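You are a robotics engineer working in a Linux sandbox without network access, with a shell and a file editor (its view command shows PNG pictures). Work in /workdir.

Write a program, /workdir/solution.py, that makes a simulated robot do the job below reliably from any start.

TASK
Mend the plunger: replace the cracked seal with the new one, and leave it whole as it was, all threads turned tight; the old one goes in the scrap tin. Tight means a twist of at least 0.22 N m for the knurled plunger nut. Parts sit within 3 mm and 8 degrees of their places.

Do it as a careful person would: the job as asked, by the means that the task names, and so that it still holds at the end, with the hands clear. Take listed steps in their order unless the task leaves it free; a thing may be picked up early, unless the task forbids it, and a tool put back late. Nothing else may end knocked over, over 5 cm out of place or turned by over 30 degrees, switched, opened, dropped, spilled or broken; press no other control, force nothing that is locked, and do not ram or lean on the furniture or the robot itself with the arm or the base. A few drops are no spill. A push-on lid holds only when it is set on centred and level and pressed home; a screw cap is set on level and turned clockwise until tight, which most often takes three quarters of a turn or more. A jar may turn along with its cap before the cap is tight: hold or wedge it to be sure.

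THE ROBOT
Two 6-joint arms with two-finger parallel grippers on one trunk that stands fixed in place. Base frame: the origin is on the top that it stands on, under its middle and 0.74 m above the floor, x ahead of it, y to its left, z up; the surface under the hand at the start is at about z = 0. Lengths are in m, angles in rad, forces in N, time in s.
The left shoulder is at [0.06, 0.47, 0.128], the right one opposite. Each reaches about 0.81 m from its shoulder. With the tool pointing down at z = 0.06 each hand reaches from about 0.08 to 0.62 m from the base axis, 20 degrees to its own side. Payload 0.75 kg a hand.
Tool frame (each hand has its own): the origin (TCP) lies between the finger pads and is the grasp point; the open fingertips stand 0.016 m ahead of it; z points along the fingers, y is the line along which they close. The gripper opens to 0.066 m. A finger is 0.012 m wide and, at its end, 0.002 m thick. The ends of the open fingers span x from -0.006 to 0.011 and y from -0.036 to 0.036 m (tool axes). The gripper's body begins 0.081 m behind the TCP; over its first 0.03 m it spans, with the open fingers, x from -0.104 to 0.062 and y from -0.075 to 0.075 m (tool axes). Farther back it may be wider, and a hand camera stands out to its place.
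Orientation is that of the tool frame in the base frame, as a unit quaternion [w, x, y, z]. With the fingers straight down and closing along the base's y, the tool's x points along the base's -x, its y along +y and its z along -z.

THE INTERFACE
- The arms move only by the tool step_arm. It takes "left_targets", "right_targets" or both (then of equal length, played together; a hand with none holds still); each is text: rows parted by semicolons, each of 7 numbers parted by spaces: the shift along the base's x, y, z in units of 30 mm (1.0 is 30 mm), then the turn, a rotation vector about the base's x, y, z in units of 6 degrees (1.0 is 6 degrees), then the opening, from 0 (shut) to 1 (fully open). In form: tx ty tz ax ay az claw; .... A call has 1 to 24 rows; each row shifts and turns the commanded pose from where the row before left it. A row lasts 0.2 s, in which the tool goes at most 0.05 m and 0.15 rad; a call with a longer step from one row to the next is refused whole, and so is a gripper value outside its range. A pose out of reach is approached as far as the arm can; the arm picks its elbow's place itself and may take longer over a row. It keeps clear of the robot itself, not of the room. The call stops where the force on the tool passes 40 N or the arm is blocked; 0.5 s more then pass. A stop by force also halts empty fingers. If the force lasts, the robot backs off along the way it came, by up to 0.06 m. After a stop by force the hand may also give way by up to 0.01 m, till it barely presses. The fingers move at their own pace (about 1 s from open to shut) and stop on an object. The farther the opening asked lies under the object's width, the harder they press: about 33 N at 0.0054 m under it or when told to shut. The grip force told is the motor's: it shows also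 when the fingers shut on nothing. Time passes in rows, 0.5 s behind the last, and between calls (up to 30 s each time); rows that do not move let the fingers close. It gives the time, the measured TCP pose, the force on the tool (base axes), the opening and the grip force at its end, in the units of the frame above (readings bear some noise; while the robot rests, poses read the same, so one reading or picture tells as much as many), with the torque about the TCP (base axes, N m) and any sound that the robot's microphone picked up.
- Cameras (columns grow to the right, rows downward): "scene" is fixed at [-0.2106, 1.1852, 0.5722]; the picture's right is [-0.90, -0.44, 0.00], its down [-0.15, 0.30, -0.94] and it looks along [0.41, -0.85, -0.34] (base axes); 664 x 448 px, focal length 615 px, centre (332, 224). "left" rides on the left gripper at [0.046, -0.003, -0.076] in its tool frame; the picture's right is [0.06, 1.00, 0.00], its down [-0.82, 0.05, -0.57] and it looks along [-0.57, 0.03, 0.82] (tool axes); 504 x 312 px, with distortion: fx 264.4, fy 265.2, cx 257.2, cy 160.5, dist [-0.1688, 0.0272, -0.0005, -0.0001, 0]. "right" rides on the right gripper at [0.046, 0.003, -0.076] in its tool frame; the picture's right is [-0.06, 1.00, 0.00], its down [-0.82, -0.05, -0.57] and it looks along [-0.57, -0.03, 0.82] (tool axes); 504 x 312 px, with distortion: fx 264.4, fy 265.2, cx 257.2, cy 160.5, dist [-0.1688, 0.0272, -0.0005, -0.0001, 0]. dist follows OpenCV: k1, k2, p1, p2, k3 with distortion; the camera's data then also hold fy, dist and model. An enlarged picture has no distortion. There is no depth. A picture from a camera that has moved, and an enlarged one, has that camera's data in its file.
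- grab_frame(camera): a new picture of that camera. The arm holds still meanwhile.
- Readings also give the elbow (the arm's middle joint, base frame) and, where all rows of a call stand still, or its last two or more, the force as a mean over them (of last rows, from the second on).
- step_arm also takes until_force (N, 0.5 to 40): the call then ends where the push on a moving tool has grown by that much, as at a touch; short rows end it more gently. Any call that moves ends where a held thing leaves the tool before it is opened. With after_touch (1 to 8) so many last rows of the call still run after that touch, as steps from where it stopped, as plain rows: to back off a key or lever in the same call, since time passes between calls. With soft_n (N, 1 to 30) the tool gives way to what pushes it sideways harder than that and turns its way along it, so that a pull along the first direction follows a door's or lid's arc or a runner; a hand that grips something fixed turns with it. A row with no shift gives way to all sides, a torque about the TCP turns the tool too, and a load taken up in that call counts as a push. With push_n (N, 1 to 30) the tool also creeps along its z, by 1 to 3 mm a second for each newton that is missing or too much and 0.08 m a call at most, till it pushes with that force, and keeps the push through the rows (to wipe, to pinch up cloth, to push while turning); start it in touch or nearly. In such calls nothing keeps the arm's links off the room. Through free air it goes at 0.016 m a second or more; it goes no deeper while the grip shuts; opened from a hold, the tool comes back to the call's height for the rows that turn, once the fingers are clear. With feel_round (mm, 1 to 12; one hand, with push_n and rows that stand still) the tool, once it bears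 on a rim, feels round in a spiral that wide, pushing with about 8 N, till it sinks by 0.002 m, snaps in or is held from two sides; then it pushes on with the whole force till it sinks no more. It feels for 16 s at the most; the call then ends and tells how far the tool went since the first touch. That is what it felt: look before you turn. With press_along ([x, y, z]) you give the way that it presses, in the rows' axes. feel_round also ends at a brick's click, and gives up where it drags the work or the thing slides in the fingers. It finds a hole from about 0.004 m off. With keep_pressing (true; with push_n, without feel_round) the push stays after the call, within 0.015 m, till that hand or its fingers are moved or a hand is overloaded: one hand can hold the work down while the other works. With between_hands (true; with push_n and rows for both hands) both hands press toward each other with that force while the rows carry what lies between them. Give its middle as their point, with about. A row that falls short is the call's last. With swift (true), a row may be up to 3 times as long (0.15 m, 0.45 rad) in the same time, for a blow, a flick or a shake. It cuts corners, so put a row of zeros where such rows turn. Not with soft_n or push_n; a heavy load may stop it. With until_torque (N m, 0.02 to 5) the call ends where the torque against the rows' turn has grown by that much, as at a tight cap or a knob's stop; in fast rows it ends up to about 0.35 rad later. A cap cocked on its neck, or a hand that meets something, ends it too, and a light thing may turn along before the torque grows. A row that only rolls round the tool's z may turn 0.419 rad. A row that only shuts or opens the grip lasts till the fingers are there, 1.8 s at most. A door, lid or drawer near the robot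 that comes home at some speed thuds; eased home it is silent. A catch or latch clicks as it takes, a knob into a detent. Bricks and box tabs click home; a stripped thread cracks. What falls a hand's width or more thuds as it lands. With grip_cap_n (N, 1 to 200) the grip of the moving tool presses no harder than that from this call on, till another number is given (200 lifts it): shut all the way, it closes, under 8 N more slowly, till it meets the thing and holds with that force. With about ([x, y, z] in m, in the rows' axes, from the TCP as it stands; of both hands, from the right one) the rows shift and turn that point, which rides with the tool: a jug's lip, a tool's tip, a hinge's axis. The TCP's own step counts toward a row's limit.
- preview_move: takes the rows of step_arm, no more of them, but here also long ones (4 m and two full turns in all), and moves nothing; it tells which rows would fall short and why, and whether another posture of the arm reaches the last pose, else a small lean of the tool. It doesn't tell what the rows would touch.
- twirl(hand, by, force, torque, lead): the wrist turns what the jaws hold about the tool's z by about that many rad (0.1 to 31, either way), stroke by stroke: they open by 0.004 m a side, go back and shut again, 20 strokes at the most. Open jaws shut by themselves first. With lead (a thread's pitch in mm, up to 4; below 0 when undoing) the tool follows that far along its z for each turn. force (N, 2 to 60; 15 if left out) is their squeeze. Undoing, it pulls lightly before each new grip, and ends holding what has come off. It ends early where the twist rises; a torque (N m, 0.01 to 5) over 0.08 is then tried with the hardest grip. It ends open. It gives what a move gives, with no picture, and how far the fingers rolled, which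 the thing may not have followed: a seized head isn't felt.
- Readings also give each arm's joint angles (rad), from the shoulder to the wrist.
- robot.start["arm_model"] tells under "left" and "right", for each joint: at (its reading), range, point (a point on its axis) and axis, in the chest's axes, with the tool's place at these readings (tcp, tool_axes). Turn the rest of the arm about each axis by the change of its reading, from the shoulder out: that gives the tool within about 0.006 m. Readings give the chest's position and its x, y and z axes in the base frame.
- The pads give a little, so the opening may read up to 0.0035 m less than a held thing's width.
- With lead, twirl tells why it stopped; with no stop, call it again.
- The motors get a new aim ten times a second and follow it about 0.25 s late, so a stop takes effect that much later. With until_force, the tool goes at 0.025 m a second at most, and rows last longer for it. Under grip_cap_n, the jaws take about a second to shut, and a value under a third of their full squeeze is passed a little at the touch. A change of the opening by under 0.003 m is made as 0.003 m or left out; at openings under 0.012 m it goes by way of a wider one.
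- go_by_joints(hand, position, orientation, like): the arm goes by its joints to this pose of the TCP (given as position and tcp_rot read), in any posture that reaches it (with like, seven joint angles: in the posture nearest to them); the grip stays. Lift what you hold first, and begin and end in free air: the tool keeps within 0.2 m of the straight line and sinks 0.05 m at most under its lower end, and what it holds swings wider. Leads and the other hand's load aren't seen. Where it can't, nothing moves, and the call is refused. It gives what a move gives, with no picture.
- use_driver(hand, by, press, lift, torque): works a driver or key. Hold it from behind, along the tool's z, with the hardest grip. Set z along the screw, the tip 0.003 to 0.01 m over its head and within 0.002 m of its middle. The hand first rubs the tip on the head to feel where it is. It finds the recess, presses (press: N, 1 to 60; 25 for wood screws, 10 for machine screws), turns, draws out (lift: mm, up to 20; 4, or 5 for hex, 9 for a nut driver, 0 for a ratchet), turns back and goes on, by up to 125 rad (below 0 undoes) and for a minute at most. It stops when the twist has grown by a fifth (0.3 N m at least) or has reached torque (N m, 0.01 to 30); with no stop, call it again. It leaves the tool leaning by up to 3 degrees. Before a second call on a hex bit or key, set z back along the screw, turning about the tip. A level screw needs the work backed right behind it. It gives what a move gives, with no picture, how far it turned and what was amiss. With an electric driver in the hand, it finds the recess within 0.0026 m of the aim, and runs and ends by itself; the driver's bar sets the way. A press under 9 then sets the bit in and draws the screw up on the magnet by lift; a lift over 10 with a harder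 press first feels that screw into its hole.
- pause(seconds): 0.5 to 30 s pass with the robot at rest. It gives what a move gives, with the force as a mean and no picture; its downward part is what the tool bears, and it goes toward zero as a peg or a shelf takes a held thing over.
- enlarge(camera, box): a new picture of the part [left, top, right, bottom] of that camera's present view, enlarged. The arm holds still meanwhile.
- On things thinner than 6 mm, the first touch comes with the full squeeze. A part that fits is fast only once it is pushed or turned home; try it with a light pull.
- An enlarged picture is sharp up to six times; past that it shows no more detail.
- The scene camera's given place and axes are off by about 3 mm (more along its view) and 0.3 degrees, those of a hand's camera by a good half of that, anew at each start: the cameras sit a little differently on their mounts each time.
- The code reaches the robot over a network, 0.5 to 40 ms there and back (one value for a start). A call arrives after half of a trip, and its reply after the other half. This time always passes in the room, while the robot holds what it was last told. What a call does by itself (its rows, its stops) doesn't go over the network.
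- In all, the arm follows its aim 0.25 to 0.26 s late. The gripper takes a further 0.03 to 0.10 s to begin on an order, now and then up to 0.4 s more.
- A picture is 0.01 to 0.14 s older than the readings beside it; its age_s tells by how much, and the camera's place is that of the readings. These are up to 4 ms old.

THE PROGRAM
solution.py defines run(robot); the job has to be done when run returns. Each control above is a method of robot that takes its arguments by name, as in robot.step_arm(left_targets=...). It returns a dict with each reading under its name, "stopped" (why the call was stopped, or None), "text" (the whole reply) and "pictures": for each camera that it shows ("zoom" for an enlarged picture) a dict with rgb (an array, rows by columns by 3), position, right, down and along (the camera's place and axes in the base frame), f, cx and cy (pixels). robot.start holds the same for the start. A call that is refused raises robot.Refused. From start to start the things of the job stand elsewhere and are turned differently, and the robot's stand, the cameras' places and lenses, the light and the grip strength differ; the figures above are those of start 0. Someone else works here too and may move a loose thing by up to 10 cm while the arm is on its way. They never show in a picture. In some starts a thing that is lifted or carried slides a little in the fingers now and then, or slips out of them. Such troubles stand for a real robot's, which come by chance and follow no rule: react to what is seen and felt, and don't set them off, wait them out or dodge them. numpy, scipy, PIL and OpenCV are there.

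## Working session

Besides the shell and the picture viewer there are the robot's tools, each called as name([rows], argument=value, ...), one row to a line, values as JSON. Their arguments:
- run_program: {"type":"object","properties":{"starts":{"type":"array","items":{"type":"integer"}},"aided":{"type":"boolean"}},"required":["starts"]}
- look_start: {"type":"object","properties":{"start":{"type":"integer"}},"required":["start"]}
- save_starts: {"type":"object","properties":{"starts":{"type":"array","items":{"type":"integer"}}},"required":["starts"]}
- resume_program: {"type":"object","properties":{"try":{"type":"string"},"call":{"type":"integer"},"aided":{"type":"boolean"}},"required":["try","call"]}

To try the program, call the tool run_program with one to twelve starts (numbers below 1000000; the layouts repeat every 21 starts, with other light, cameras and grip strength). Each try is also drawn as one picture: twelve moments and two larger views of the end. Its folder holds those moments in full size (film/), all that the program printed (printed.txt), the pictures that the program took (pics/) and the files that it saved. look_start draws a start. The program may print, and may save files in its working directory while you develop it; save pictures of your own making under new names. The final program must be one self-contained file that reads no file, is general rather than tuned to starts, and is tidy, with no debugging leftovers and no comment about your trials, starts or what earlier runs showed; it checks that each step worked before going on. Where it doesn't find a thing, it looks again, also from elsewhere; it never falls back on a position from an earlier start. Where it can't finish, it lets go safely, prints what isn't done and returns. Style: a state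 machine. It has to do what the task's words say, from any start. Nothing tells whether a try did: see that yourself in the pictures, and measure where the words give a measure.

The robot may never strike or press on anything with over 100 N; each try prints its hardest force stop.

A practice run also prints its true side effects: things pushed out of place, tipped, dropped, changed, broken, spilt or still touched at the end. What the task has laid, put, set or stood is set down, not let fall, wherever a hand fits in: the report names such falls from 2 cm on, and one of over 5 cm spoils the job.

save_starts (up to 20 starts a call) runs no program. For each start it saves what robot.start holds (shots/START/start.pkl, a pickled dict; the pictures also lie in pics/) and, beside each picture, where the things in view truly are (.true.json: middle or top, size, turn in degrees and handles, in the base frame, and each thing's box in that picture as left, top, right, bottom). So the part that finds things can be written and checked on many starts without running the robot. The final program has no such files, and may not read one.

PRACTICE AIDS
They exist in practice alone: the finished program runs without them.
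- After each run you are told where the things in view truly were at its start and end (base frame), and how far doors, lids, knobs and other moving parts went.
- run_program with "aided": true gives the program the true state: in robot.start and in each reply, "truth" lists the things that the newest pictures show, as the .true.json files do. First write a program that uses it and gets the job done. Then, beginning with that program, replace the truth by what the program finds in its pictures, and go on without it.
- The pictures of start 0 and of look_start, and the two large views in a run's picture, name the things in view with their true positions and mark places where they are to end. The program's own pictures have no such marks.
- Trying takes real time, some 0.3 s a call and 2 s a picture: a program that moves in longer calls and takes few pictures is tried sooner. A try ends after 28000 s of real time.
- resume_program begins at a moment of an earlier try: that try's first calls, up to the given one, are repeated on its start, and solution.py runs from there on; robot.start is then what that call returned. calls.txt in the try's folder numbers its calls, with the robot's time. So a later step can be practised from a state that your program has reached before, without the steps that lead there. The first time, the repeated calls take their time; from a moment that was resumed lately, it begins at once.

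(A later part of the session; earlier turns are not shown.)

```bash
cd /workdir && sed -n 520,980p keep/sol_025_final.py
```

```text
    def cast(points):
        flat = eye + (points - eye) * ((level - eye[2]) / (points[:, 2] - eye[2]))[:, None] - spot
        return (flat[:, 0] + 1j * flat[:, 1]) / step

    found = []
    for rotation in rotations or shape.attitudes(eye - spot):
        pose = shape.resting(spot, rotation)
        own_eye = apply(inv(pose), eye)
        points, tangents, _ = shape.edges(own_eye)
        keep = ~shape.hides(points, own_eye)
        cells = cast(apply(pose, points[keep]))
        across = np.exp(2j * np.angle(1j * (cast(apply(pose, (points + tangents * 1e-4)[keep])) - cells)))
        at = np.clip(np.rint([cells.real, cells.imag]).astype(int) + half, 0, 2 * half)
        kernel = np.zeros((2 * half + 1, 2 * half + 1, 2), np.float32)
        weights = shares(cells, 1.6)
        across *= weights / np.sqrt(weights.sum())
        np.add.at(kernel, tuple(at), np.c_[across.real, across.imag])
        scores = cv2.matchTemplate(grain, kernel, cv2.TM_CCORR)
        row, column = np.unravel_index(scores.argmax(), scores.shape)
        shift = (plan.points[row + half, column + half] - spot) * [1, 1, 0]
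        found.append((float(scores[row, column]), frame(shift) @ pose))
    return sorted(found, key=lambda match: -match[0])


def fit_shape(view, shape, spot, reach):
    """The best fit of a shape that lies within reach of a spot, whichever way up."""
    tiles = int(np.ceil(reach / (0.12 * np.linalg.norm(view.eye[:3, 3] - spot))))
    span = (np.arange(tiles) * 2 + 1 - tiles) * reach / tiles
    matches = [match for shift in itertools.product(span, span, (2 * MM, 13 * MM))
               for match in find_shape(view, shape, spot * [1, 1, 0] + shift, reach / tiles)]
    matches.sort(key=lambda match: -match[0])
    flat = [pose for _, pose in matches if abs(pose[2, 2]) > 0.9]
    lying = [pose for _, pose in matches if abs(pose[2, 2]) < 0.9]
    fits = [PartFit(view, shape, pose) for pose in flat[:8] + lying[:8]]
    return max(fits, key=lambda fit: fit.evidence, default=None)


class Table:
    """Where the table has been seen to be bare."""

    STEP = 4 * MM

    def __init__(self):
        self.bare = None

    def note(self, view):
        plan = Plan(view, 0.0, TOP, self.STEP)
        if self.bare is None:
            self.bare, self.points = np.zeros(plan.seen.shape, bool), plan.points
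        self.bare[plan.seen] = (plan.colours() == "table")[plan.seen]

    def room(self, taken):
        """Each place's distance from the nearest thing; taken lists more of them (middle, radius)."""
        bare = cv2.medianBlur(self.bare.astype(np.uint8), 3)
        room = cv2.distanceTransform(np.pad(bare, 1), cv2.DIST_L2, 5)[1:-1, 1:-1] * self.STEP
        for middle, radius in taken:
            room = np.minimum(room, np.linalg.norm(self.points[..., :2] - middle[:2], axis=-1) - radius)
        return room


class Clutter:
    """The known things on the table, as upright blocks with rounded corners."""

    def __init__(self):
        self.blocks = []

    def add(self, pose, top, radius, half=(0, 0)):
        self.blocks.append((inv(pose)[:2], top, radius, np.array(half)))

    def heights(self, points, margin):
        """How high the things stand within a margin of each point."""
        heights = np.zeros(points.shape[:-1])
        for back, top, radius, half in self.blocks:
            out = np.maximum(np.abs(points @ back[:, :3].T + back[:, 3]) - half, 0)
            heights = np.maximum(heights, top * (np.hypot(out[..., 0], out[..., 1]) < radius + margin))
        return heights

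    def depths(self, poses, points, margin, floor=0.0):
        """For each pose, how far it would have to rise for these points to clear everything."""
        placed = np.array([apply(pose, points) for pose in poses])
        return (np.maximum(self.heights(placed, margin), floor) - placed[..., 2]).max(-1)


# ---------------------------------------------------------------- one arm

class Setback(Exception):
    """A step did not work: the job takes stock and tries again."""


class Arm:
    """Moves one arm by its readings, and leads each joint across the dead band of its friction."""

    JOINTS = [0, 1, 3, 4, 5, 6]
    SLACK = np.array([0.8, 1.5, 1.5, 1.5, 1.5, 4.0]) * 0.001
    LEAST_ELBOW, MOST_ELBOW, LEAST_WRIST = 0.62, 2.6, 0.35

    def __init__(self, robot, name):
        self.robot, self.name = robot, name
        start, model = robot.start, robot.start["arm_model"][name]
        chest = frame(start["chest position"], np.array(start["chest axes"]).T)
        self.home = np.array(model["at"])[self.JOINTS]
        self.limits = np.array(model["range"])[self.JOINTS]
        self.limits[2], self.limits[4, 0] = (self.LEAST_ELBOW, self.MOST_ELBOW), self.LEAST_WRIST
        self.axes = unit(np.array(model["axis"])[self.JOINTS] @ chest[:3, :3].T)
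        self.points = apply(chest, np.array(model["point"])[self.JOINTS])
        tool = Rotation.from_matrix(np.array(model["tool_axes"]).T).as_matrix()
        self.home_pose = chest @ frame(model["tcp"], tool)
        self.note(start)
        self.trim = np.zeros(6)
        self.aim = self.q + self.sag(self.q)
        self.opening = 1.0

    def note(self, reply):
        self.reply = reply
        self.q = np.array(reply[self.name + "_joint angles"])[self.JOINTS]
        self.pose = frame(reply[self.name + "_position"], self.forward(self.q)[0][:3, :3])
        self.gap = reply[self.name + "_finger_gap"]

    def forward(self, q):
        """The tool's pose and the Jacobian at these joint angles."""
        pose, axes, points = np.eye(4), [], []
        for axis, point, change in zip(self.axes, self.points, q - self.home):
            axes.append(pose[:3, :3] @ axis)
            points.append(apply(pose, point))
            turn = rot(axis * change)
            pose = pose @ frame(point - turn @ point, turn)
        pose = pose @ self.home_pose
        return pose, np.hstack([np.cross(axes, pose[:3, 3] - np.array(points)), axes]).T

    def solve(self, pose, q):
        """The joint angles near q for a pose; at the end of the arm's reach the tool leans."""
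        weights, (low, high) = np.array([1, 1, 1, 0.03, 0.03, 0.03]), self.limits.T
        for _ in range(30):
            now, jacobian = self.forward(q)
            miss = np.r_[pose[:3, 3] - now[:3, 3], rotvec(pose[:3, :3] @ now[:3, :3].T)] * weights
            step = np.linalg.lstsq(jacobian * weights[:, None], miss, rcond=1e-4)[0]
            stuck = ((q <= low) & (step < 0)) | ((q >= high) & (step > 0))
            if stuck.any():
                step = np.linalg.lstsq(jacobian * weights[:, None] * ~stuck, miss, rcond=1e-4)[0]
            q = np.clip(q + step / max(1, np.abs(step).max() / 0.3), low, high)
            if np.abs(step).max() < 1e-5:
                break
        return q

    def reach(self, position):
        return float(np.linalg.norm(np.asarray(position)[:2] - self.points[0, :2]))

    def bearing(self, position):
        way = np.asarray(position)[:2] - self.points[0, :2]
        return float(np.arctan2(way[1], way[0]))

    def joints(self, pose):
        """The joint angles for a pose in the arm's usual posture."""
        bearing, sense = self.bearing(pose[:3, 3]), self.axes[0, 2]
        roll = wrap(bearing - np.arctan2(-pose[0, 1], pose[1, 1]))
        return self.solve(pose, np.array([sense * bearing, 0.4, 1.3, 0, 1.3, sense * roll]))

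    def manages(self, pose):
        if self.reach(pose[:3, 3]) > 0.7:
            return False
        q = self.joints(pose)
        distance, angle = apart(self.forward(q)[0], pose)
        at_ease = q[2] < self.MOST_ELBOW - 0.1 and q[4] > self.LEAST_WRIST + 0.2 and abs(q[5]) < 2.75
        return distance < MM and angle < DEG and at_ease

    def sag(self, q):
        """How far the aim lies from a joint that friction does not hold either way."""
        return np.array([0, -51 * self.reach(self.forward(q)[0][:3, 3]), -8, 0, 0, 0]) * 0.001 + self.trim

    def band(self):
        """Half the dead band of each joint; the shoulder's grows with the reach."""
        return np.array([2.2, 38 * self.reach(self.pose[:3, 3]), 6, 4, 4.5, 3]) * 0.001

    def lead(self):
        return self.aim - self.q - self.sag(self.q)

    def send(self, aims, turn_most=0.145, **options):
        """Plays joint aims as rows."""
        rows, before = [], self.forward(self.aim)[0]
        for aim in aims:
            after = self.forward(aim)[0]
            shift, turn = after[:3, 3] - before[:3, 3], rotvec(after[:3, :3] @ before[:3, :3].T)
            count = int(max(np.linalg.norm(shift) / 0.048, np.linalg.norm(turn) / turn_most)) + 1
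            row = np.r_[shift / 0.03 / count, turn / (6 * DEG) / count, self.opening]
            rows += [" ".join(f"{value:.5f}" for value in row)] * count
            before = after
        for first in range(0, len(rows), 24):
            text = ";".join(rows[first:first + 24])
            self.note(self.robot.step_arm(**{self.name + "_targets": text}, **options))
            if self.reply["stopped"]:
                break
        self.aim = self.q.copy() if self.reply["stopped"] else np.array(aims[-1])
        if self.reply["stopped"] and "until_torque" not in options:
            raise Setback(self.reply["stopped"])
        return self.reply

    def jump(self, position):
        """Goes through free air to a place, fingers down; after that the aim is known exactly."""
        like = self.robot.start[self.name + "_joint angles"]
        self.note(self.robot.go_by_joints(hand=self.name, position=[float(value) for value in position],
                                          orientation=[0, 0, 1, 0], like=like))
        self.aim, self.trim = self.solve(frame(position, attitude()), self.q), np.zeros(6)

    def follow(self, path, free=True):
        """Drives the joints along a path. In free air, a lag beyond the dead band trims the aims."""
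        band = self.band()
        resting, aims = self.q, []
        lead = np.clip(self.lead(), -band, band)
        for q in path:
            driven = np.abs(q - resting) > self.SLACK
            lead = np.where(driven, np.sign(q - resting) * band, lead)
            resting = np.where(driven, q, resting)
            aims.append(resting + lead + self.sag(q))
        was = self.q
        self.send(aims)
        if free:
            if np.linalg.norm((self.forward(resting)[0] - self.pose)[:3, 3]) > 0.03:
                self.aim = self.q + self.sag(self.q)
                raise Setback("the arm did not get where it was sent")
            lag = self.lead()
            excess = np.where(np.abs(self.q - was) > 0.01, lag - lead, lag - np.clip(lag, -band, band))
            self.trim = np.clip(self.trim + excess, -0.06, 0.06)

    def move(self, *goals, pace=0.035, free=True):
        """Goes straight from pose to pose, as the arm reads them, by pace m a row and gently downward."""
        start, path = self.pose, [self.q]
        origin = self.forward(self.q)[0][:3, 3] - start[:3, 3]
        for goal in goals:
            shift, turn = goal[:3, 3] - start[:3, 3], rotvec(goal[:3, :3] @ start[:3, :3].T)
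            count = int(max(np.linalg.norm(shift) / pace, -shift[2] / 0.02, np.linalg.norm(turn) / 0.12)) + 1
            for part in np.arange(1, count + 1) / count:
                pose = frame(origin + start[:3, 3] + shift * part, rot(turn * part) @ start[:3, :3])
                path.append(self.solve(pose, path[-1]))
            start = goal
        self.follow(path[1:], free)

    def roll(self, angle, step=0.4, **options):
        """Turns only the wrist's last joint, to this angle."""
        turn = angle - self.aim[5]
        count = int(abs(turn) / step) + 1
        aims = [self.aim + np.eye(6)[5] * turn * part for part in np.arange(1, count + 1) / count]
        return self.send(aims, 0.41, **options)

    def miss(self, goal):
        return np.r_[goal[:3, 3] - self.pose[:3, 3], rotvec(goal[:3, :3] @ self.pose[:3, :3].T)]

    def settle(self, goal, across, height=1.2 * MM):
        """Trims the pose, mostly with the light joints, till it is that near the goal or will come no nearer."""
        trim = self.trim
        for _ in range(7):
            miss = self.miss(goal)
            level = np.linalg.norm(miss[3:]) < 1.0 * DEG
            if np.hypot(*miss[:2]) < across and abs(miss[2]) < height and level:
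                return
            if np.linalg.norm(miss[:3]) > 6 * MM or not level:
                self.move(goal)
            else:
                ease = np.array([2, 10 if abs(miss[2]) > 0.8 * height else 0, 0, 10, 10, 10]) * 0.001
                scale = np.array([0.3 * MM, 0.3 * MM, 0.6 * MM, DEG, DEG, DEG])
                slopes = self.forward(self.q)[1] * ease / scale[:, None]
                step = np.linalg.solve(slopes.T @ slopes + np.eye(6), slopes.T @ (miss / scale))
                self.follow([self.q + ease * step])
            self.trim = np.clip(self.trim, trim - 0.01, trim + 0.01)

    def relax(self):
        """Stops pressing on what the tool touches."""
        self.send([self.q + self.sag(self.q)])

    def grip(self, gap):
        self.opening = float(np.clip(gap / 0.066, 0, 1))
        self.send([self.aim])


# ---------------------------------------------------------------- one hand

TIP = 15.5 * MM
PAD = np.array([2.5, 0, 10.5]) * MM
CLOSE, WIDE = [100, 0, 410, 192], None


def tool_points(gap):
    """Points on the fingers, their tips first, and some millimetres outside the gripper's body and the wrist."""
    points = [(3.75 + across * (5.25 + 0.18 * back), side * (gap / 2 / MM + out * min(2.5 + 0.52 * back, 42)),
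               TIP / MM - back) for back in (0, 8, 16, 26, 38, 52, 66, 80)
              for across in (-1, 0, 1) for out in (0, 0.5, 1) for side in (-1, 1)]
    points += [(x, y, z) for x in np.linspace(-110, 68, 13) for y in np.linspace(-81, 81, 12) for z in (-75, -111)]
    points += [(x, y, z) for x in (-45, 0, 45) for y in (-45, 0, 45) for z in range(-140, -270, -40)]
    return np.array(points) * MM


def off_ground(pose, ground):
    """The tool's pose, raised till the fingertips are clear of the ground."""
    tips = apply(pose, [(-1.5 * MM, 0, TIP), (9 * MM, 0, TIP)])[:, 2].min()
    return frame(UP * max(0, ground + 4 * MM - tips)) @ pose


def around(point, rotation, pad=PAD):
    """The tool's pose with its pads either side of a point."""
    return frame(point - rotation @ pad, rotation)


class Hand(Arm):
    """An arm with its camera, its load, and what pictures have shown of the errors in its readings."""

    def __init__(self, robot, name, rest):
        super().__init__(robot, name)
        view = View(robot.start["pictures"][name])
        self.rest = np.array(rest)
        self.given = inv(view.pose) @ self.pose
        self.mount = Fit(view, finger_edges(self.gap), self.given, [3 * MM] * 3 + [0.002] * 3, 12).pose
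        self.offsets, self.rise = np.zeros(6), 0.0
        self.stand = self.load = self.hold = None
        self.hold_seen = True

    def send(self, aims, turn_most=0.145, **options):
        reply = super().send(aims, turn_most, **options)
        if self.load and not self.holds():
            raise Setback(f"the {self.load.name} is no longer in the fingers")
        return reply

    def place(self):
        """The tool's true pose."""
        return frame(self.pose[:3, 3] + UP * self.rise, self.forward(self.q + self.offsets)[0][:3, :3])

    def yaw(self):
        place = self.place()
        return float(np.arctan2(-place[0, 1], place[1, 1]))

    def reading(self, pose):
        """What the arm reads when its tool truly has this pose."""
        position = pose[:3, 3] - UP * self.rise
        q = self.joints(frame(position, pose[:3, :3]))
        error = self.forward(q + self.offsets)[0][:3, :3] @ self.forward(q)[0][:3, :3].T
        return frame(position, error.T @ pose[:3, :3])

    def learn(self, view, seen):
        """The stand is upright on the table: seeing it gives the tool's true tilt and height."""
        tool, stand = self.place(), view.eye @ seen
        level = swing(stand[:3, 2], UP)
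        offset = level @ (stand[:3, 3] - tool[:3, 3])
        self.offsets[3:] += np.linalg.solve(self.forward(self.q + self.offsets)[1][3:, 3:], rotvec(level))
        self.rise = -offset[2] - self.pose[2, 3]
        self.stand = frame((tool[:3, 3] + offset) * [1, 1, 0], level @ stand[:3, :3])
        view.eye = self.place() @ inv(self.mount)

    def look(self, box=CLOSE):
        """A new picture, with the fingers masked; so is the load, once its pose in them is measured."""
        if box is WIDE:
            view = View(self.robot.grab_frame(camera=self.name)["pictures"][self.name])
        else:
            view = View(self.robot.enlarge(camera=self.name, box=box)["pictures"]["zoom"])
        self.pose = frame((view.pose @ self.given)[:3, 3], self.pose[:3, :3])
        view.eye = self.place() @ inv(self.mount)
        for side in (-1, 1):
            view.cover(apply(self.mount, finger_hull(self.gap, side)), 0.008 * view.focal[0])
        if self.load:
            self.inspect(view)
            view.cover(apply(self.mount @ self.hold, self.load.shape.hull()), 0.012 * view.focal[0])
        return view

    def inspect(self, view):
        """Measures how the load sits in the fingers."""
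        pinch = UP * apply(inv(self.hold), PAD)[2]
        pinched = apply(self.hold, pinch) * [1, 0, 1]
        spread = [3 * MM, 0.7 * MM, 3 * MM, 0.012, 0.06, 1e-5]
        for turns, least in (([0, -8, 8, -17, 17, -28, 28], 0.6), ([-40, 40, -55, 55, -70, 70, -90, 90], 0.7)):
            poses = [self.mount @ frame(pinched + deeper * UP, FLIP @ turned(0, self.pitch() + turn * DEG))
                     @ frame(-pinch) for turn in turns for deeper in (0, -4 * MM, 4 * MM)]
            fit = best_fit(view, self.load.shape, poses, spread, (0.005, 0.12), pinch)
            self.hold_seen = fit.support > least
            if self.hold_seen:
                self.hold = inv(self.mount) @ fit.pose
                return

    def pitch(self):
        """The load's tilt when the fingers point straight down."""
        return tilt_of(FLIP @ self.hold[:3, :3], 0)

    def holds(self):
        return self.gap > 0.015

    def take(self, part):
        """Shuts the fingers on a part."""
        self.grip(0)
        if all(abs(self.gap + 1.5 * MM - width) > 4 * MM for _, width in (part.neck, part.waist)):
            raise Setback(f"the fingers missed the {part.name}")
        self.load, self.hold = part, inv(self.place()) @ part.pose
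        self.hold = frame(self.hold[:3, 3] * [1, 0, 1], FLIP @ turned(0, self.pitch()))
        self.hold_seen = True

    def release(self):
        self.load = None
        self.grip(self.gap + 11 * MM)

    def carrying(self, pose):
        """The tool's pose when the load has this one."""
        return pose @ inv(self.hold)

    def go(self, pose, **options):
        self.move(self.reading(pose), **options)

    def lift(self, height, **options):
        """Goes straight up or down till the tool's origin is at this height."""
        pose = self.pose.copy()
        pose[2, 3] = height - self.rise
        self.move(pose, **options)

    def points_of_tool(self):
        load = [apply(self.hold, self.load.shape.hull())] if self.load else []
        return np.vstack([tool_points(self.gap)] + load)

    def travel(self, goal, clutter, **options):
        """Goes up, across by the joints as high as the things on the way call for, and down."""
        goal = self.reading(goal)
        if np.linalg.norm((goal - self.pose)[:2, 3]) < 0.012 and apart(goal, self.pose)[1] < 0.2:
            return self.move(goal, **options)
        change = self.joints(goal) - self.q
        count = int(max(np.linalg.norm((goal - self.pose)[:2, 3]) / 0.033, np.abs(change).max() / 0.14)) + 2
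        way = self.q + np.outer(np.linspace(0, 1, count), change)
        stops = np.array([self.forward(q)[0] for q in way])
        places = [frame(stop[:3, 3] + UP * self.rise, self.forward(q + self.offsets)[0][:3, :3])
                  for stop, q in zip(stops, way)]
        heights = stops[:, 2, 3] + clutter.depths(places, self.points_of_tool(), 0.02, 0.035) + 0.014
        heights = np.maximum(maximum_filter1d(heights, 3), stops[:, 2, 3])
        stops[:, 2, 3] = np.minimum(np.maximum.accumulate(heights), np.maximum.accumulate(heights[::-1])[::-1])
        self.move(*stops, goal, **options)

    def face_ahead(self):
        """Unwinds the wrist till the camera looks away from the shoulder."""
        self.roll(0)


# ---------------------------------------------------------------- the job

ROD_TOP = 0.129
NUT_FREE = 0.1276
PITCH = 2 * MM
SWING = 2.8
BEARS, STRAINS, TIGHT = 0.16, 0.24, 0.47
LEANS = np.array([-32, -24, -16, -8, 0, 8, 16, 24, 32, 42, 52]) * DEG
BACK_OFF = frame(UP * -0.042)


class Part:
    """A ring of the plunger, with sizes given in mm; its seat is its foot's height on the rod.

    Upright it is held by its neck, otherwise by its waist: each a height over its foot, and the width there.
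    """

    def __init__(self, name, shape, colour, seat, neck, waist=None, either_way=False):
        self.name, self.shape, self.colour, self.either_way = name, shape, colour, either_way
        self.seat = self.height = seat * MM
        self.neck, self.waist = np.array(neck) * MM, np.array(waist or neck) * MM
        self.pose, self.lost, self.searches, self.tried = np.eye(4), False, 0, []

    def rests_at(self, height):
        """Notes its foot's height on the rod; a plain ring that is nearly down lies on its seat."""
        self.height = self.seat if self.shape is not NUT and height < self.seat + 6 * MM else height

    def seated(self):
        return abs(self.height - self.seat) < 4.5 * MM
```

```bash
cd /workdir && sed -n 980,1380p keep/sol_025_final.py
```

```text
        return abs(self.height - self.seat) < 4.5 * MM

    def spot(self):
        return self.shape.spot(self.pose)

    def flat(self):
        return abs(self.pose[2, 2]) > 0.99

    def ready(self):
        return self.flat() and (self.pose[2, 2] > 0 or self.either_way)

    def askew(self, tilt):
        """How far a tilt is from one in which the part can be used."""
        return wrap(2 * tilt) / 2 if self.either_way else wrap(tilt)

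    def righting(self, pitch):
        """The tool's lean that takes the part as far toward upright as it goes near the table."""
        return float(np.clip(-self.askew(pitch), LEANS[0], LEANS[-1]))

    def grasp(self):
        return self.neck if self.pose[2, 2] > 0.7 else self.waist

    def gripping(self, rotation):
        return off_ground(around(apply(self.pose, UP * self.grasp()[0]), rotation), max(self.spot()[2], -2 * MM))

    def lose(self, position):
        self.pose, self.lost, self.tried = frame(position * [1, 1, 0]), True, []


class Job:
    """The state machine: each state is a method that returns the next one."""

    MOST_SETBACKS, MOST_STATES, MOST_SEARCHES = 14, 170, 3

    def __init__(self, robot):
        self.robot = robot
        self.left = self.hand = Hand(robot, "left", (0.34, 0.46, 0.24))
        self.right = Hand(robot, "right", (0.2, -0.32, 0.26))
        self.old = Part("cracked seal", SEAL, "grey", 56, (9, 51), either_way=True)
        self.new = Part("new seal", SEAL, "orange", 56, (12, 51), (9, 51))
        self.nut = Part("nut", NUT, "grey", 115, (8, 34))
        kept = [Part("spacer", SPACER, "brass", 60, (20, 40), (13, 40)),
                Part("upper seal", SEAL, "orange", 86, (9, 51)),
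                Part("follower", FOLLOWER, "brass", 90, (19.5, 28), (5, 40)), self.nut]
        self.stack, self.mended = [self.old] + kept, [self.new] + kept
        self.new.lose(np.array([0.35, 0.38, 0]))
        self.table, self.blocked = Table(), []
        self.part = self.tin = None
        self.tight = self.binned = False

    def run(self, state):
        setbacks = 0
        for count in itertools.count():
            if state is None:
                return
            if setbacks > self.MOST_SETBACKS or count > self.MOST_STATES:
                state = self.give_up
            try:
                state = state()
            except (Setback, self.robot.Refused) as setback:
                print(f"Setback in {state.__name__}: {setback}")
                setbacks += 1
                state = None if state == self.give_up else self.recover

    # ------------------------------------------------------------ states

    def survey(self):
        self.right.jump(self.right.rest)
        self.left.jump((0.14, 0.1, 0.24))
        self.find_stand()
        if self.tin is None:
            self.find_tin()
        return self.choose

    def choose(self):
        """Picks the next step from where the parts are."""
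        in_order = self.stack == self.mended[:len(self.stack)]
        in_order = in_order and all(part.seated() or part is self.nut for part in self.stack)
        wanted = (self.mended[len(self.stack):] + [self.old])[0] if in_order else None
        if self.hand.load:
            if self.hand.load is not wanted or self.hand is not self.worker(wanted) or not self.sits_well():
                return self.put_aside
            return self.put_in_tin if wanted is self.old else self.thread_on
        for part in self.loose():
            can_wait = part is self.old and part.searches and not self.tight
            if (part.lost or not part.ready()) and not can_wait:
                self.part = part
                return self.search if part.lost else self.fetch
        if not in_order:
            return self.undo_nut if self.stack[-1] is self.nut else self.lift_off
        if wanted is self.old and not self.tight:
            return self.tighten
        self.part = wanted
        return self.finish if self.binned else self.fetch

    def search(self):
        """Looks over the table for the part in work, first round where it was last."""
        part = self.part
        if part.searches == self.MOST_SEARCHES:
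            return self.give_up
        for hand, pose in self.viewpoints(part.spot(), (self.left, self.right)):
            self.use(hand)
            self.travel(pose)
            view = self.look(WIDE)
            if any(self.identify(self.look(view.box(spot, 0.11)), part, spot) for spot in self.candidates(view, part)):
                if self.confirm(part, hand) is not None:
                    part.searches = 0
                    return self.choose
        part.searches += 1
        raise Setback(f"the {part.name} is not to be seen within reach")

    def undo_nut(self):
        """Turns the nut off its thread; the last stroke begins well before the end and goes past it."""
        hand, nut = self.use(self.left), self.nut
        self.part, self.tight = nut, False
        self.hover()
        for stroke in range(16):
            before = nut.height
            self.take_nut(-SWING)
            to_go = (NUT_FREE - (nut.height + before) / 2) / PITCH * 2 * np.pi
            off_thread = stroke % 4 == 3 and nut.height < nut.seat + 2 * MM
            turn = 2 * SWING if to_go < 3.8 else min(2 * SWING, to_go - 2.2)
            hand.roll(turn - SWING)
            nut.height = min(nut.height + turn / (2 * np.pi) * PITCH, NUT_FREE)
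            if (to_go < 3.8 or off_thread) and self.nut_comes_off():
                self.stack.pop()
                hand.face_ahead()
                return self.choose
            hand.load = None
        raise Setback("the nut does not come off")

    def lift_off(self):
        hand, part = self.use(self.left), self.stack[-1]
        self.part = part
        hand.grip(part.neck[1] + 16 * MM)
        if not self.on_rod(self.hover(), part):
            raise Setback(f"the {part.name} does not show on the rod")
        self.reach_for(around(self.on_axis(part.neck[0], part.pose)[:3, 3], self.at_rod(part)))
        hand.take(part)
        hand.go(hand.carrying(self.on_axis(ROD_TOP + 0.014)), pace=0.01, free=False)
        self.stack.pop()
        return self.choose

    def put_aside(self):
        """Sets the load down on a bare place, as near upright as the hand can turn it."""
        hand, part = self.hand, self.hand.load
        for _ in range(4):
            rest = self.plan_rest(self.free_spots(part))
            spot = part.shape.spot(rest)
            self.travel(frame(spot + UP * 0.095, attitude(np.arctan2(-rest[0, 1], rest[1, 1]))))
            self.look()
            if self.room_at(spot, part) > part.shape.radius() + 0.012:
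                break
        self.set_down(self.plan_rest([(0, spot)]))
        self.confirm(part, hand)
        return self.choose

    def fetch(self):
        """Picks up the part in work; where its own hand cannot, the other one does and hands it on by the table."""
        part = self.part
        grip = self.confirm(part, self.worker(part))
        self.binned = part is self.old and bool(part.tried) and self.in_tin(part)
        if grip is None or self.binned:
            return self.choose
        hand = self.hand
        part.tried.append(grip)
        self.reach_for(grip, height=2 * MM)
        hand.take(part)
        hand.lift(hand.place()[2, 3] + 0.03, pace=0.015, free=False)
        self.look()
        return self.choose

    def thread_on(self):
        """Brings the load's hole over the rod and lowers it to its seat, or the nut to its thread."""
        hand, part = self.hand, self.hand.load
        self.hover()
        for _ in range(6):
            if not self.line_up():
                return self.put_aside
            if self.start_nut() if part is self.nut else self.slip_over():
                break
            hand.go(hand.carrying(self.on_axis(ROD_TOP + 0.008, yaw=hand.yaw())), pace=0.01, free=False)
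            hand.face_ahead()
        else:
            raise Setback(f"the {part.name} does not go onto the rod")
        if part is not self.nut:
            seat = self.on_axis(part.seat - 3 * MM, frame(self.foot() * [1, 1, 0]))
            hand.go(hand.carrying(seat), pace=0.01, free=False)
        felt = self.foot()[2]
        part.rests_at(felt)
        self.stack.append(part)
        hand.release()
        if part is not self.nut:
            if not self.on_rod(self.hover(), part):
                raise Setback(f"the {part.name} does not show on the rod")
            part.rests_at(min(felt, part.height))
        return self.choose

    def tighten(self):
        """Runs the nut down its thread; the last of the way goes in steps, with the twist read after each."""
        hand, nut = self.use(self.left), self.nut
        self.part = nut
        if apart(hand.place(), self.on_axis(nut.height))[0] > 0.03:
            self.hover()
        runs_free = True
        for _ in range(12):
            self.take_nut(SWING)
            hand.lift(hand.place()[2, 3] - 2 * MM, free=False)
            free = (nut.height - nut.seat - 3 * MM) / PITCH * 2 * np.pi * runs_free
            stiff = free > 0.3 and hand.roll(max(SWING - free, -SWING), until_torque=BEARS)["stopped"]
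            tight = not stiff and self.pull_tight()
            nut.height = max(nut.seat, nut.height - (SWING - hand.q[5]) / (2 * np.pi) * PITCH)
            hand.release()
            if tight or stiff:
                if not self.on_rod(self.hover(), nut):
                    raise Setback("the nut does not show on the rod")
                if not nut.seated():
                    break
                if tight:
                    self.tight = True
                    return self.choose
                runs_free = False
        return self.undo_nut

    def put_in_tin(self):
        hand, part = self.hand, self.hand.load
        if self.tin is None:
            self.find_tin()
        for _ in range(5):
            middle = self.tin[:3, 3]
            self.travel(frame(UP * 0.05) @ hand.carrying(self.plan_rest([(0, middle)])))
            if not self.sight_tin(self.look(WIDE), self.tin):
                self.find_tin()
            elif np.linalg.norm(self.tin[:3, 3] - middle) < 0.012:
                break
        else:
            raise Setback("the scrap tin does not show from above")
        self.set_down(self.plan_rest([(0, self.tin[:3, 3] + UP * 4 * MM)]))
        self.binned = self.confirm(part, hand) is not None and self.in_tin(part)
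        return self.choose

    def recover(self):
        """Gets the hand clear, and finds out whether the part in work is held, on the rod or lost."""
        hand, part = self.hand, self.part
        hand.note(self.robot.pause(seconds=1.0))
        place = hand.place()
        at_rod = hand.stand is not None and np.linalg.norm((place - hand.stand)[:2, 3]) < 0.04 and place[2, 3] > 0.06
        if hand.load and not hand.holds():
            hand.load.lose(place[:3, 3])
        if not hand.holds() or not hand.load or hand.load in self.stack:
            hand.load = None
            hand.grip(0.066)
        hand.lift(max(place[2, 3], ROD_TOP + 0.05 if at_rod else 0.09), pace=0.015, free=False)
        if abs(hand.q[3]) < 0.2:
            hand.face_ahead()
        self.travel(self.outlook(hand, place[:3, 3]), free=False)
        hand.jump(hand.pose[:3, 3] + UP * 0.01)
        if self.left.stand is None:
            return self.survey
        if at_rod and part and not hand.load and (part.lost or part in self.stack):
            self.stack = [other for other in self.stack if other is not part] + [part]
            part.lost = not self.on_rod(self.hover(), part)
            if part.lost:
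                self.stack.pop().lose(hand.stand[:3, 3])
        return self.choose

    def finish(self):
        self.retire()
        print("Done: the new seal is in, the nut is tight and the cracked seal lies in the tin.")

    def give_up(self):
        """Tells what is left to do, sets down what is held and takes the hand away."""
        undone = [f"fit the {part.name}" for part in self.mended if part not in self.stack]
        undone += ["tighten the nut"] * (not self.tight) + ["put the cracked seal in the tin"] * (not self.binned)
        print("Not done:", ", ".join(undone))
        hand = self.hand
        if hand.load and hand.load not in self.stack and hand.holds():
            self.set_down(self.plan_rest(self.free_spots(hand.load)))
        hand.load = None
        hand.grip(0.066)
        self.retire()

    # ------------------------------------------------------------ sharing out the work

    def worker(self, part):
        return self.right if part is self.old else self.left

    def other(self, hand):
        return self.left if hand is self.right else self.right

    def travel(self, pose, **options):
        self.hand.travel(pose, self.clutter(), **options)

    def retire(self):
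        self.travel(frame(self.hand.rest, attitude()), free=False)

    def use(self, hand):
        """Makes this the working hand, with the other out of its way."""
        if hand is not self.hand:
            self.retire()
            self.hand = hand
        if hand.stand is None:
            self.find_stand()
        return hand

    # ------------------------------------------------------------ the plunger

    def stand(self):
        return self.hand.stand if self.hand.stand is not None else self.other(self.hand).stand

    def plunger(self, parts):
        shape = STAND
        for part in parts:
            shape = shape.plus(part.shape, part.height)
        return shape

    def on_axis(self, height, base=None, yaw=None):
        """An upright pose at a height over the stand's middle or another base, turned away from the shoulder."""
        foot = (self.stand() if base is None else base)[:3, 3]
        return frame(foot + UP * height, turned(self.hand.bearing(self.stand()[:3, 3]) if yaw is None else yaw))

    def rod_lean(self, part):
        """The tool's lean at the rod: none, unless that is near the end of the arm's reach."""
        beyond = self.left.reach(self.stand()[:3, 3]) - 0.53
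        return 0.0 if part is self.nut else float(np.clip(5 * beyond, 0, 0.25))

    def at_rod(self, part):
        return attitude(self.hand.bearing(self.stand()[:3, 3]), self.rod_lean(part))

    def foot(self):
        return (self.hand.place() @ self.hand.hold)[:3, 3]

    def sits_well(self):
        hand, part = self.hand, self.hand.load
        askew = abs(part.askew(hand.pitch() + self.rod_lean(part)))
        return hand.hold_seen and askew < (5.8 if part is self.nut else 13) * DEG

    # ------------------------------------------------------------ looking

    def look(self, box=CLOSE):
        view = self.hand.look(box)
        self.table.note(view)
        return view

    def outlook(self, hand, point, turn=0.0, distance=0.15):
        """A pose from which the camera shows a point on the table, facing away from the shoulder but for a turn."""
        bearing = hand.bearing(point)
        point = hand.points[0] * [1, 1, 0] + turned(bearing) @ [np.clip(hand.reach(point), 0.33, 0.62), 0, 0.21]
        return frame(point, attitude(bearing + turn)) @ frame([distance, 0, 0])

    def viewpoints(self, near, hands):
        """Hands and their poses to search from, those that best show this point first."""
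        clutter, options = self.clutter(tall=True), []
        for hand in hands:
            points = [near] + [hand.points[0] + turned(bearing * DEG) @ [reach, 0, 0]
                               for bearing in range(-80, 81, 32) for reach in (0.33, 0.51)]
            for point, turn in itertools.product(points, (0, -1, 1)):
                pose = self.outlook(hand, point, turn)
                clear = pose[0, 3] > 0.08 and clutter.depths([pose], tool_points(0.066), 0)[0] < 0
                if clear and on_top(point, 0.1) and hand.manages(pose):
                    cost = np.linalg.norm((point - near)[:2]) + 0.25 * (hand is not self.hand) + 0.2 * abs(turn)
                    options.append((cost, hand, pose))
        return [option[1:] for option in sorted(options, key=lambda option: option[0])]

    def find_stand(self):
        """Looks for the stand's plate, from elsewhere when need be, and fits the whole stand there."""
        hand, known = self.hand, self.stand()
        near = np.array([0.4, 0.1, 0]) if known is None else known[:3, 3]
        poses = [None if known is None else self.outlook(hand, near, 0, 0.19)]
        poses += [pose for _, pose in self.viewpoints(near, [hand])]
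        for count in range(10):
            pose = poses.pop(0) if poses else None
            if pose is not None:
                self.travel(pose)
            view = self.look(WIDE)
            score, square = find_square(view, "grey", 0.07, 0.014)
            if score < 0.3:
                continue
            shape, spread = self.plunger(self.stack), [0.02, 0.02, 0.01, 0.06, 0.06, 0.1]
            fit = best_fit(view, shape, [inv(view.eye) @ square], spread, (0.03, 0.03), UP * 0.03)
            quarters = [fit.pose @ frame(rotation=turned(quarter * np.pi / 2)) for quarter in range(4)]
            fit = max((Fit(view, shape, pose, spread, 4, UP * 0.03) for pose in quarters), key=lambda fit: fit.support)
            if fit.support > (0.75 if count < 4 else 0.65) and fit.count > 300:
                hand.learn(view, fit.pose)
                self.spot_tin(view)
                return
            if count % 2 == 0:
                poses.insert(0, self.outlook(hand, square[:3, 3]))
        raise Setback("the stand is not to be seen")

    def sight(self, view):
        """Fits the stand near where it was last seen, leaving out the part in work."""
        hand = self.hand
        pose = inv(view.eye) @ hand.stand
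        settled = [part for part in self.stack if part is not self.part]
        screens = [(part.shape, pose @ frame(UP * part.height)) for part in self.stack
                   if part is self.part and part is not hand.load]
        tilt = 0.004 if hand.load else 0.01
        fit = best_fit(view, self.plunger(settled), [pose], [5 * MM, 5 * MM, 3 * MM, tilt, tilt, 0.04],
                       (0.1, 0.1), UP * 0.14, screens)
        if fit.support < 0.62 or fit.count < 70:
```

```bash
cd /workdir && sed -n 1380,1740p keep/sol_025_final.py
```

```text
        if fit.support < 0.62 or fit.count < 70:
            return False
        hand.learn(view, fit.pose)
        return True

    def hover(self):
        """Goes over the rod, makes sure of the stand's place from there and returns that picture."""
        hand = self.hand
        for _ in range(5):
            over = self.on_axis(ROD_TOP + 0.016)
            goal = hand.carrying(over) if hand.load else around(over[:3, 3] + UP * 9 * MM, self.at_rod(self.part))
            if np.linalg.norm((hand.place() - over)[:2, 3]) < 0.015 and hand.place()[2, 3] < goal[2, 3] - 0.01:
                hand.lift(goal[2, 3], pace=0.02)
                if abs(hand.q[5]) > 0.3:
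                    hand.face_ahead()
            self.travel(goal)
            view = self.look()
            if not self.sight(view):
                self.find_stand()
            elif apart(self.on_axis(ROD_TOP + 0.016), over)[0] < 0.012:
                return view
        raise Setback("the stand does not show from above")

    def on_rod(self, view, part):
        """Whether the picture shows a part on top of the others on the rod; notes how high."""
        stand = inv(view.eye) @ self.hand.stand
        heights = [part.height] + list(np.arange(part.seat, ROD_TOP + 2 * MM, 2 * MM))
        spread = [0.7 * MM, 0.7 * MM, 2 * MM, 0.01, 0.01, 1e-5]
        fit = best_fit(view, part.shape, [stand @ frame(UP * height) for height in heights], spread, (0.004, 0.004),
                       screens=[(self.plunger(self.stack[:-1]), stand)])
        if fit.support < 0.6 or fit.count < 30:
            return False
        part.pose = frame((view.eye @ fit.pose)[:3, 3])
        part.rests_at(part.pose[2, 3])
        return True

    def loose(self):
        return [part for part in self.mended + [self.old] if part not in self.stack and part is not self.hand.load]

    def mask_others(self, view, part):
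        back = inv(view.eye)
        for other in self.loose():
            if other is not part and not other.lost:
                view.cover(apply(back @ other.pose, other.shape.hull()), 0)
        for other in self.stack:
            view.cover(apply(back @ self.on_axis(other.height), other.shape.hull()), 0)

    def candidates(self, view, part):
        """Spots at which a wide picture seems to show a part, the likeliest first."""
        plan = Plan(view, 7 * MM, TOP + 0.03, 0.06)
        self.mask_others(view, part)
        near = np.linalg.norm(plan.points[..., :2] - view.eye[:2, 3], axis=-1) < 0.4
        matches = []
        for point in plan.points[plan.seen & near]:
            found = find_shape(view, part.shape, point, 0.036)
            matches += [match for match in found[:3] if part.colour in colours_of(view, part.shape, match[1])][:1]
        matches.sort(key=lambda match: -match[0])
        fits = [fit_shape(view, part.shape, part.shape.spot(pose), 0.01) for _, pose in matches[:6]]
        spots = []
        for fit in sorted((fit for fit in fits if fit and fit.merit > 0.45), key=lambda fit: -fit.evidence):
            spot = part.shape.spot(fit.place)
            spots += [spot] * all(np.linalg.norm(spot - other) > 0.025 for other in spots)
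        return spots[:3]

    def identify(self, view, part, spot):
        """Whether an enlarged picture shows a lost part at a spot, and not another of its colour; notes how it lies."""
        unmasked = view.free.copy()
        self.mask_others(view, part)
        fit = fit_shape(view, part.shape, spot, 0.02)
        if fit is None or fit.merit < 0.58:
            return False
        view.free = unmasked
        evidence, colours = PartFit(view, part.shape, fit.place).evidence, colours_of(view, part.shape, fit.place)
        for other in self.loose():
            if other.colour in colours and other.shape is not part.shape:
                rival = fit_shape(view, other.shape, part.shape.spot(fit.place), 0.01)
                if rival and rival.evidence > 1.25 * evidence:
                    return False
        return self.accept(view, part, fit, 0.58)

    def locate(self, view, part):
        """Whether a close picture shows a loose part as it was thought to lie, or clearly otherwise; notes how."""
        shape, turns = part.shape, [0] if part.flat() else [0, -0.15, 0.15, -0.3, 0.3]
        matches = find_shape(view, shape, part.spot(), 0.018, [turned(turn) @ part.pose[:3, :3] for turn in turns])
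        expected = max((PartFit(view, shape, pose) for pose in [part.pose] + [pose for _, pose in matches]),
                       key=lambda fit: fit.evidence)
        other = fit_shape(view, shape, part.spot(), 0.04)
        if other and other.evidence > 1.1 * expected.evidence and self.accept(view, part, other, 0.58):
            return True
        return self.accept(view, part, expected, 0.45)

    def accept(self, view, part, fit, least):
        shape, pose = part.shape, fit.place
        can_lie = on_top(pose[:3, 3]) and np.linalg.norm((shape.spot(pose) - self.stand()[:3, 3])[:2]) > 0.03
        if fit.merit < least or not can_lie or part.colour not in colours_of(view, shape, pose):
            return False
        if shape.mirrored and pose[:3, 2] @ part.pose[:3, 2] < -0.2:
            pose = shape.inverted(pose)
        part.pose, part.lost = shape.levelled(pose), False
        return True

    def confirm(self, part, hand):
        """Looks at a loose part from just short of the grip on it, and returns that grip."""
        hand, grip = self.plan_grip(part, hand)
        for _ in range(4):
            if grip is None:
                break
            self.use(hand)
            if abs(hand.gap - part.grasp()[1] - 16 * MM) > 4 * MM:
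                hand.grip(part.grasp()[1] + 16 * MM)
            self.travel(grip @ BACK_OFF)
            if not self.locate(self.look(), part):
                break
            before, (hand, grip) = grip, self.plan_grip(part, hand)
            if grip is not None and hand is self.hand and np.all(np.less(apart(grip, before), (0.012, 0.15))):
                return grip
        part.lost, part.tried = True, []
        return None

    def sight_tin(self, view, pose):
        """Fits the tin's rim near a pose; it counts only where that fixes the tin's place both ways."""
        poses = [inv(view.eye) @ frame([*pose[:2, 3], z * MM], pose[:3, :3]) for z in (0, 7, -7, 14)]
        fit = best_fit(view, TIN, poses, [0.02, 0.02, 0.004, 0.02, 0.02, 0.15], (0.15, 0.15))
        if fit.support < 0.8 or fit.count < 30 or fit.doubt[:2].max() > 3 * MM:
            return False
        seen = view.eye @ fit.pose
        self.tin = frame(seen[:3, 3], turned(np.arctan2(seen[1, 0], seen[0, 0])))
        return True

    def spot_tin(self, view):
        score, square = find_square(view, "red", 0.065, 0.02)
        return score > 0.25 and self.sight_tin(view, square)

    def find_tin(self):
        near = np.array([0.35, -0.1, 0]) if self.tin is None else self.tin[:3, 3]
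        for _, pose in self.viewpoints(near, [self.hand]):
            self.travel(pose)
            if self.spot_tin(self.look(WIDE)):
                return
        raise Setback("the scrap tin is not to be seen")

    def in_tin(self, part):
        return self.tin is not None and np.abs(apply(inv(self.tin), part.spot())[:2]).max() < 0.05

    # ------------------------------------------------------------ room on the table

    def clutter(self, leaving_out=None, tall=False):
        """The things to keep clear of; with tall, also the robot's own posts and the far edge of its room."""
        clutter, stand = Clutter(), self.stand()
        if stand is not None:
            clutter.add(stand, 0.0155, 0, (0.07, 0.07))
            clutter.add(stand, 0.056, 0.024)
            clutter.add(stand, ROD_TOP, 0.009)
            for part in self.stack:
                clutter.add(stand, part.height + part.shape.height(), part.shape.radius())
        for part in self.loose():
            if part is not leaving_out and not part.lost:
                top = apply(part.pose, part.shape.hull())[:, 2].max()
                clutter.add(frame(part.spot()), top, part.shape.radius() * (1 if part.flat() else 1.2))
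        if self.tin is not None:
            for quarter in range(4):
                clutter.add(self.tin @ frame(rotation=turned(quarter * np.pi / 2)) @ frame([0.064, 0, 0]),
                            0.036, 0.007, (0, 0.064))
        if tall:
            for foot in (np.zeros(3), self.left.points[0], self.right.points[0]):
                clutter.add(frame(foot), 0.4, 0.06)
            clutter.add(frame([0.75, 0, 0]), 0.1, 0, (0.2, 1))
        return clutter

    def room(self, part):
        taken = [(other.spot(), other.shape.radius()) for other in self.loose() if other is not part and not other.lost]
        return self.table.room(taken + [(self.stand()[:3, 3], 0.085)] + [(spot, 0.02) for spot in self.blocked])

    def room_at(self, spot, part):
        return self.room(part).flat[np.linalg.norm(self.table.points - spot, axis=-1).argmin()]

    def free_spots(self, part):
        """Bare places within reach, with their costs; within both hands' reach if the part is to change hands."""
        points = self.table.points
        shared = self.worker(part) is not self.hand or part is self.old
        wish = np.array([0.2, -0.01, 0]) if shared else self.stand()[:3, 3] + [-0.16, 0.04, 0]
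        cost = np.linalg.norm(points - wish, axis=-1) + 20 * np.maximum(0.05 - self.room(part), 0)
        cost += 20 * np.maximum(0.13 - points[..., 0], 0)
        for hand in (self.left, self.right) if shared else (self.hand,):
            cost += 20 * np.maximum(np.linalg.norm(points[..., :2] - hand.points[0, :2], axis=-1) - 0.53, 0)
        cost, points = cost[::3, ::3].ravel(), points[::3, ::3].reshape(-1, 3)
        order = cost.argsort()
        return [(cost[at], points[at]) for at in np.r_[order[:12], order[12:400:5]]]

    def cheapest(self, hand, part, options):
        """Of options (cost, the tool's poses, result): the least cost and its result.

        Brushing a thing adds to the cost; running deep into one rules the option out.
        """
        clutter, points = self.clutter(part, tall=True), tool_points(min(part.grasp()[1] + 16 * MM, 0.066))
        depths = np.array([max(0, clutter.depths(poses, points, 3 * MM).max()) for _, poses, _ in options])
        costs = [cost for cost, _, _ in options] + 100 * depths
        for at in np.argsort(costs):
            if depths[at] < 0.022 and all(hand.manages(pose) for pose in options[at][1]):
                return costs[at], options[at][2]
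        return np.inf, None

    def grips(self, hand, part):
        """Grips on a loose part: those cost least that lean little and let it be stood upright."""
        bearing, usual = hand.bearing(part.spot()), self.rod_lean(part) * (part is not self.old)
        along = np.arctan2(part.pose[1, 2], part.pose[0, 2])
        yaws = bearing + np.arange(-135, 136, 15) * DEG if part.flat() else along + np.array([0, np.pi])
        for yaw, lean in itertools.product(yaws, [usual, *LEANS]):
            grip = part.gripping(attitude(yaw, lean))
            pitch = tilt_of(part.pose[:3, :3], yaw) - lean
            cost = 0.3 * abs(lean - usual) + max(0, abs(part.askew(pitch + part.righting(pitch))) - 0.4)
            cost += 0.02 * abs(wrap(yaw - bearing)) + 0.03 * abs(wrap(yaw - hand.yaw()))
            cost += 0.3 * sum(apart(grip, tried)[1] < 0.4 for tried in part.tried)
            yield cost, [grip, grip @ BACK_OFF], grip

    def plan_grip(self, part, hand):
        """The hand that is to take a loose part, this one if it can do so well, and its grip (None if out of reach)."""
        cost, grip = self.cheapest(hand, part, list(self.grips(hand, part)))
        if cost > 0.8:
            other = self.other(hand)
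            other_cost, other_grip = self.cheapest(other, part, list(self.grips(other, part)))
            if other_cost + 0.8 < cost:
                return other, other_grip
        return hand, grip

    def plan_rest(self, spots):
        """The pose in which to let go of the load, at one of these spots (given with their costs).

        A part that is upside down is turned onto its side, and one that would only fall back is set
        down as it is; either goes where there is room to take it again with the fingers leaning.
        """
        hand, part = self.hand, self.hand.load
        pitch = hand.pitch()
        righted, flat = wrap(pitch + part.righting(pitch)), pitch - wrap(2 * pitch) / 2
        unfinished, hopeless = abs(part.askew(righted)) > np.array([50, 110]) * DEG
        options = []
        for (cost, spot), turn in itertools.product(spots, np.array([0, -30, 30, -60, 60, -90, 90]) * DEG):
            yaw = hand.bearing(spot) + turn
            next_grips = [around(spot + UP * 0.012, attitude(yaw, lean)) for lean in LEANS[[0, -1]]] * int(unfinished)
            for tilt, more, penalty in ((flat if hopeless else righted, next_grips, 0), (pitch, [], 1.5)):
                rest = part.shape.resting(spot, turned(yaw, tilt))
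                options.append((cost + 0.02 * abs(turn) + penalty, [hand.carrying(rest)] + more, rest))
        rest = self.cheapest(hand, part, options)[1]
        if rest is None:
            raise Setback(f"there is no place within reach for the {part.name}")
        return rest

    # ------------------------------------------------------------ handling

    def reach_for(self, pose, across=1.2 * MM, height=1.2 * MM):
        goal = self.hand.reading(pose)
        if np.linalg.norm(self.hand.miss(goal)[:3]) > 6 * MM:
            self.hand.move(goal, pace=0.015)
        self.hand.settle(goal, across, height)

    def set_down(self, rest):
        """Lowers the load onto the ground and lets go; it settles on the nearest of its faces."""
        hand, part = self.hand, self.hand.load
        spot, yaw = part.shape.spot(rest), np.arctan2(-rest[0, 1], rest[1, 1])
        pose, tilt = off_ground(hand.carrying(rest), spot[2]), tilt_of(rest[:3, :3], yaw)
        if np.any(np.greater(apart(pose, hand.place()), (0.1, 0.1))):
            self.travel(frame(UP * 0.035) @ pose)
        hand.go(frame(UP * -4 * MM) @ pose, pace=0.012, free=False)
        if hand.place()[2, 3] > pose[2, 3] + 0.022:
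            self.blocked.append(spot)
            raise Setback(f"the {part.name} does not get down to the ground")
        settled = min((0, part.shape.lying, np.pi), key=lambda face: abs(face - abs(tilt)))
        part.pose, part.tried = part.shape.resting(spot, turned(yaw, np.copysign(settled, tilt))), []
        hand.relax()
        hand.release()

    def line_up(self):
        """Brings the load's hole just over the rod's end and checks that in a picture, while it sits well."""
        hand = self.hand
        for _ in range(4):
            if not self.sits_well():
                break
            self.reach_for(hand.carrying(self.on_axis(ROD_TOP + 5 * MM)), 0.5 * MM)
            if not self.sight(self.look()):
                raise Setback("the stand does not show past the load")
            if np.linalg.norm((self.foot() - hand.stand[:3, 3])[:2]) < 0.9 * MM:
                break
        return self.sits_well()

    def slip_over(self):
        hand = self.hand
        for depth in (7 * MM, 11 * MM):
            hand.go(hand.carrying(self.on_axis(ROD_TOP - depth)), pace=0.004, free=False)
            if self.foot()[2] < ROD_TOP - 4 * MM:
                return True
        return False

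    def start_nut(self):
        """Sets the nut on the rod's end and gives it the first turn without letting go.

        A push then tells whether the thread has taken it: upside down, it just slides on.
        """
        hand = self.hand

        def at(height):
            return hand.carrying(self.on_axis(height, yaw=hand.yaw()))

        hand.roll(SWING)
        self.sight(self.look())
        self.reach_for(at(ROD_TOP + 3 * MM), 0.5 * MM)
        hand.go(at(NUT_FREE - 3 * MM), pace=0.004, free=False)
        self.stack.append(self.nut)
        stopped = hand.roll(-SWING, 0.3, until_torque=0.15)["stopped"]
        hand.go(at(NUT_FREE - 9 * MM), pace=0.004, free=False)
        seen = self.sight(self.look())
        off = self.foot() - self.on_axis(NUT_FREE)[:3, 3]
        slid = seen and off[2] < -5.5 * MM
        taken = seen and not slid and not stopped and np.linalg.norm(off[:2]) < 1.8 * MM and off[2] < 0.6 * MM
        if not taken:
            hand.go(at(NUT_FREE - 3 * MM), pace=0.004, free=False)
            hand.roll(SWING)
        self.stack.pop()
        if slid:
            hand.hold = NUT.inverted(hand.hold)
            raise Setback("the nut is upside down")
        return taken

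    def take_nut(self, angle):
        """With open jaws, turns the wrist to this angle; then grips the nut on the wrist's axis."""
        hand, nut = self.hand, self.nut
        hand.grip(nut.neck[1] + 16 * MM)
        hand.roll(angle)
        view = self.look()
        if not (self.sight(view) and self.on_rod(view, nut)):
            raise Setback("the nut does not show on the rod")
        self.reach_for(around(nut.pose[:3, 3], attitude(hand.yaw()), np.array([0.5, 0, 13.5]) * MM), 0.9 * MM)
        hand.take(nut)

    def nut_comes_off(self):
        """Lifts the nut a little and sees whether the stand has stayed behind."""
        hand = self.hand
        height, rise = hand.place()[2, 3], hand.rise
        hand.lift(height + 0.012, pace=0.006, free=False)
        if self.sight(self.look()) and self.foot()[2] > self.nut.height + 4 * MM:
            hand.lift(ROD_TOP + 0.04, pace=0.01)
            return True
        hand.rise = rise
        hand.lift(height, pace=0.006, free=False)
        return False

    def pull_tight(self):
        """Turns on till the twist reads tight, or has long been near that with the fingers sliding."""
        hand, twist, strain = self.hand, 0.0, 0.0
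        while hand.aim[5] > 0.01 - SWING and twist < TIGHT and strain < 0.8:
            twist = hand.roll(hand.aim[5] - (0.04 if twist > BEARS else 0.18))[hand.name + "_wrist_torque"][2]
            strain += max(0, twist - STRAINS)
        hand.roll(hand.q[5])
        return twist >= TIGHT or strain >= 0.8


def run(robot):
    job = Job(robot)
    job.run(job.survey)
```

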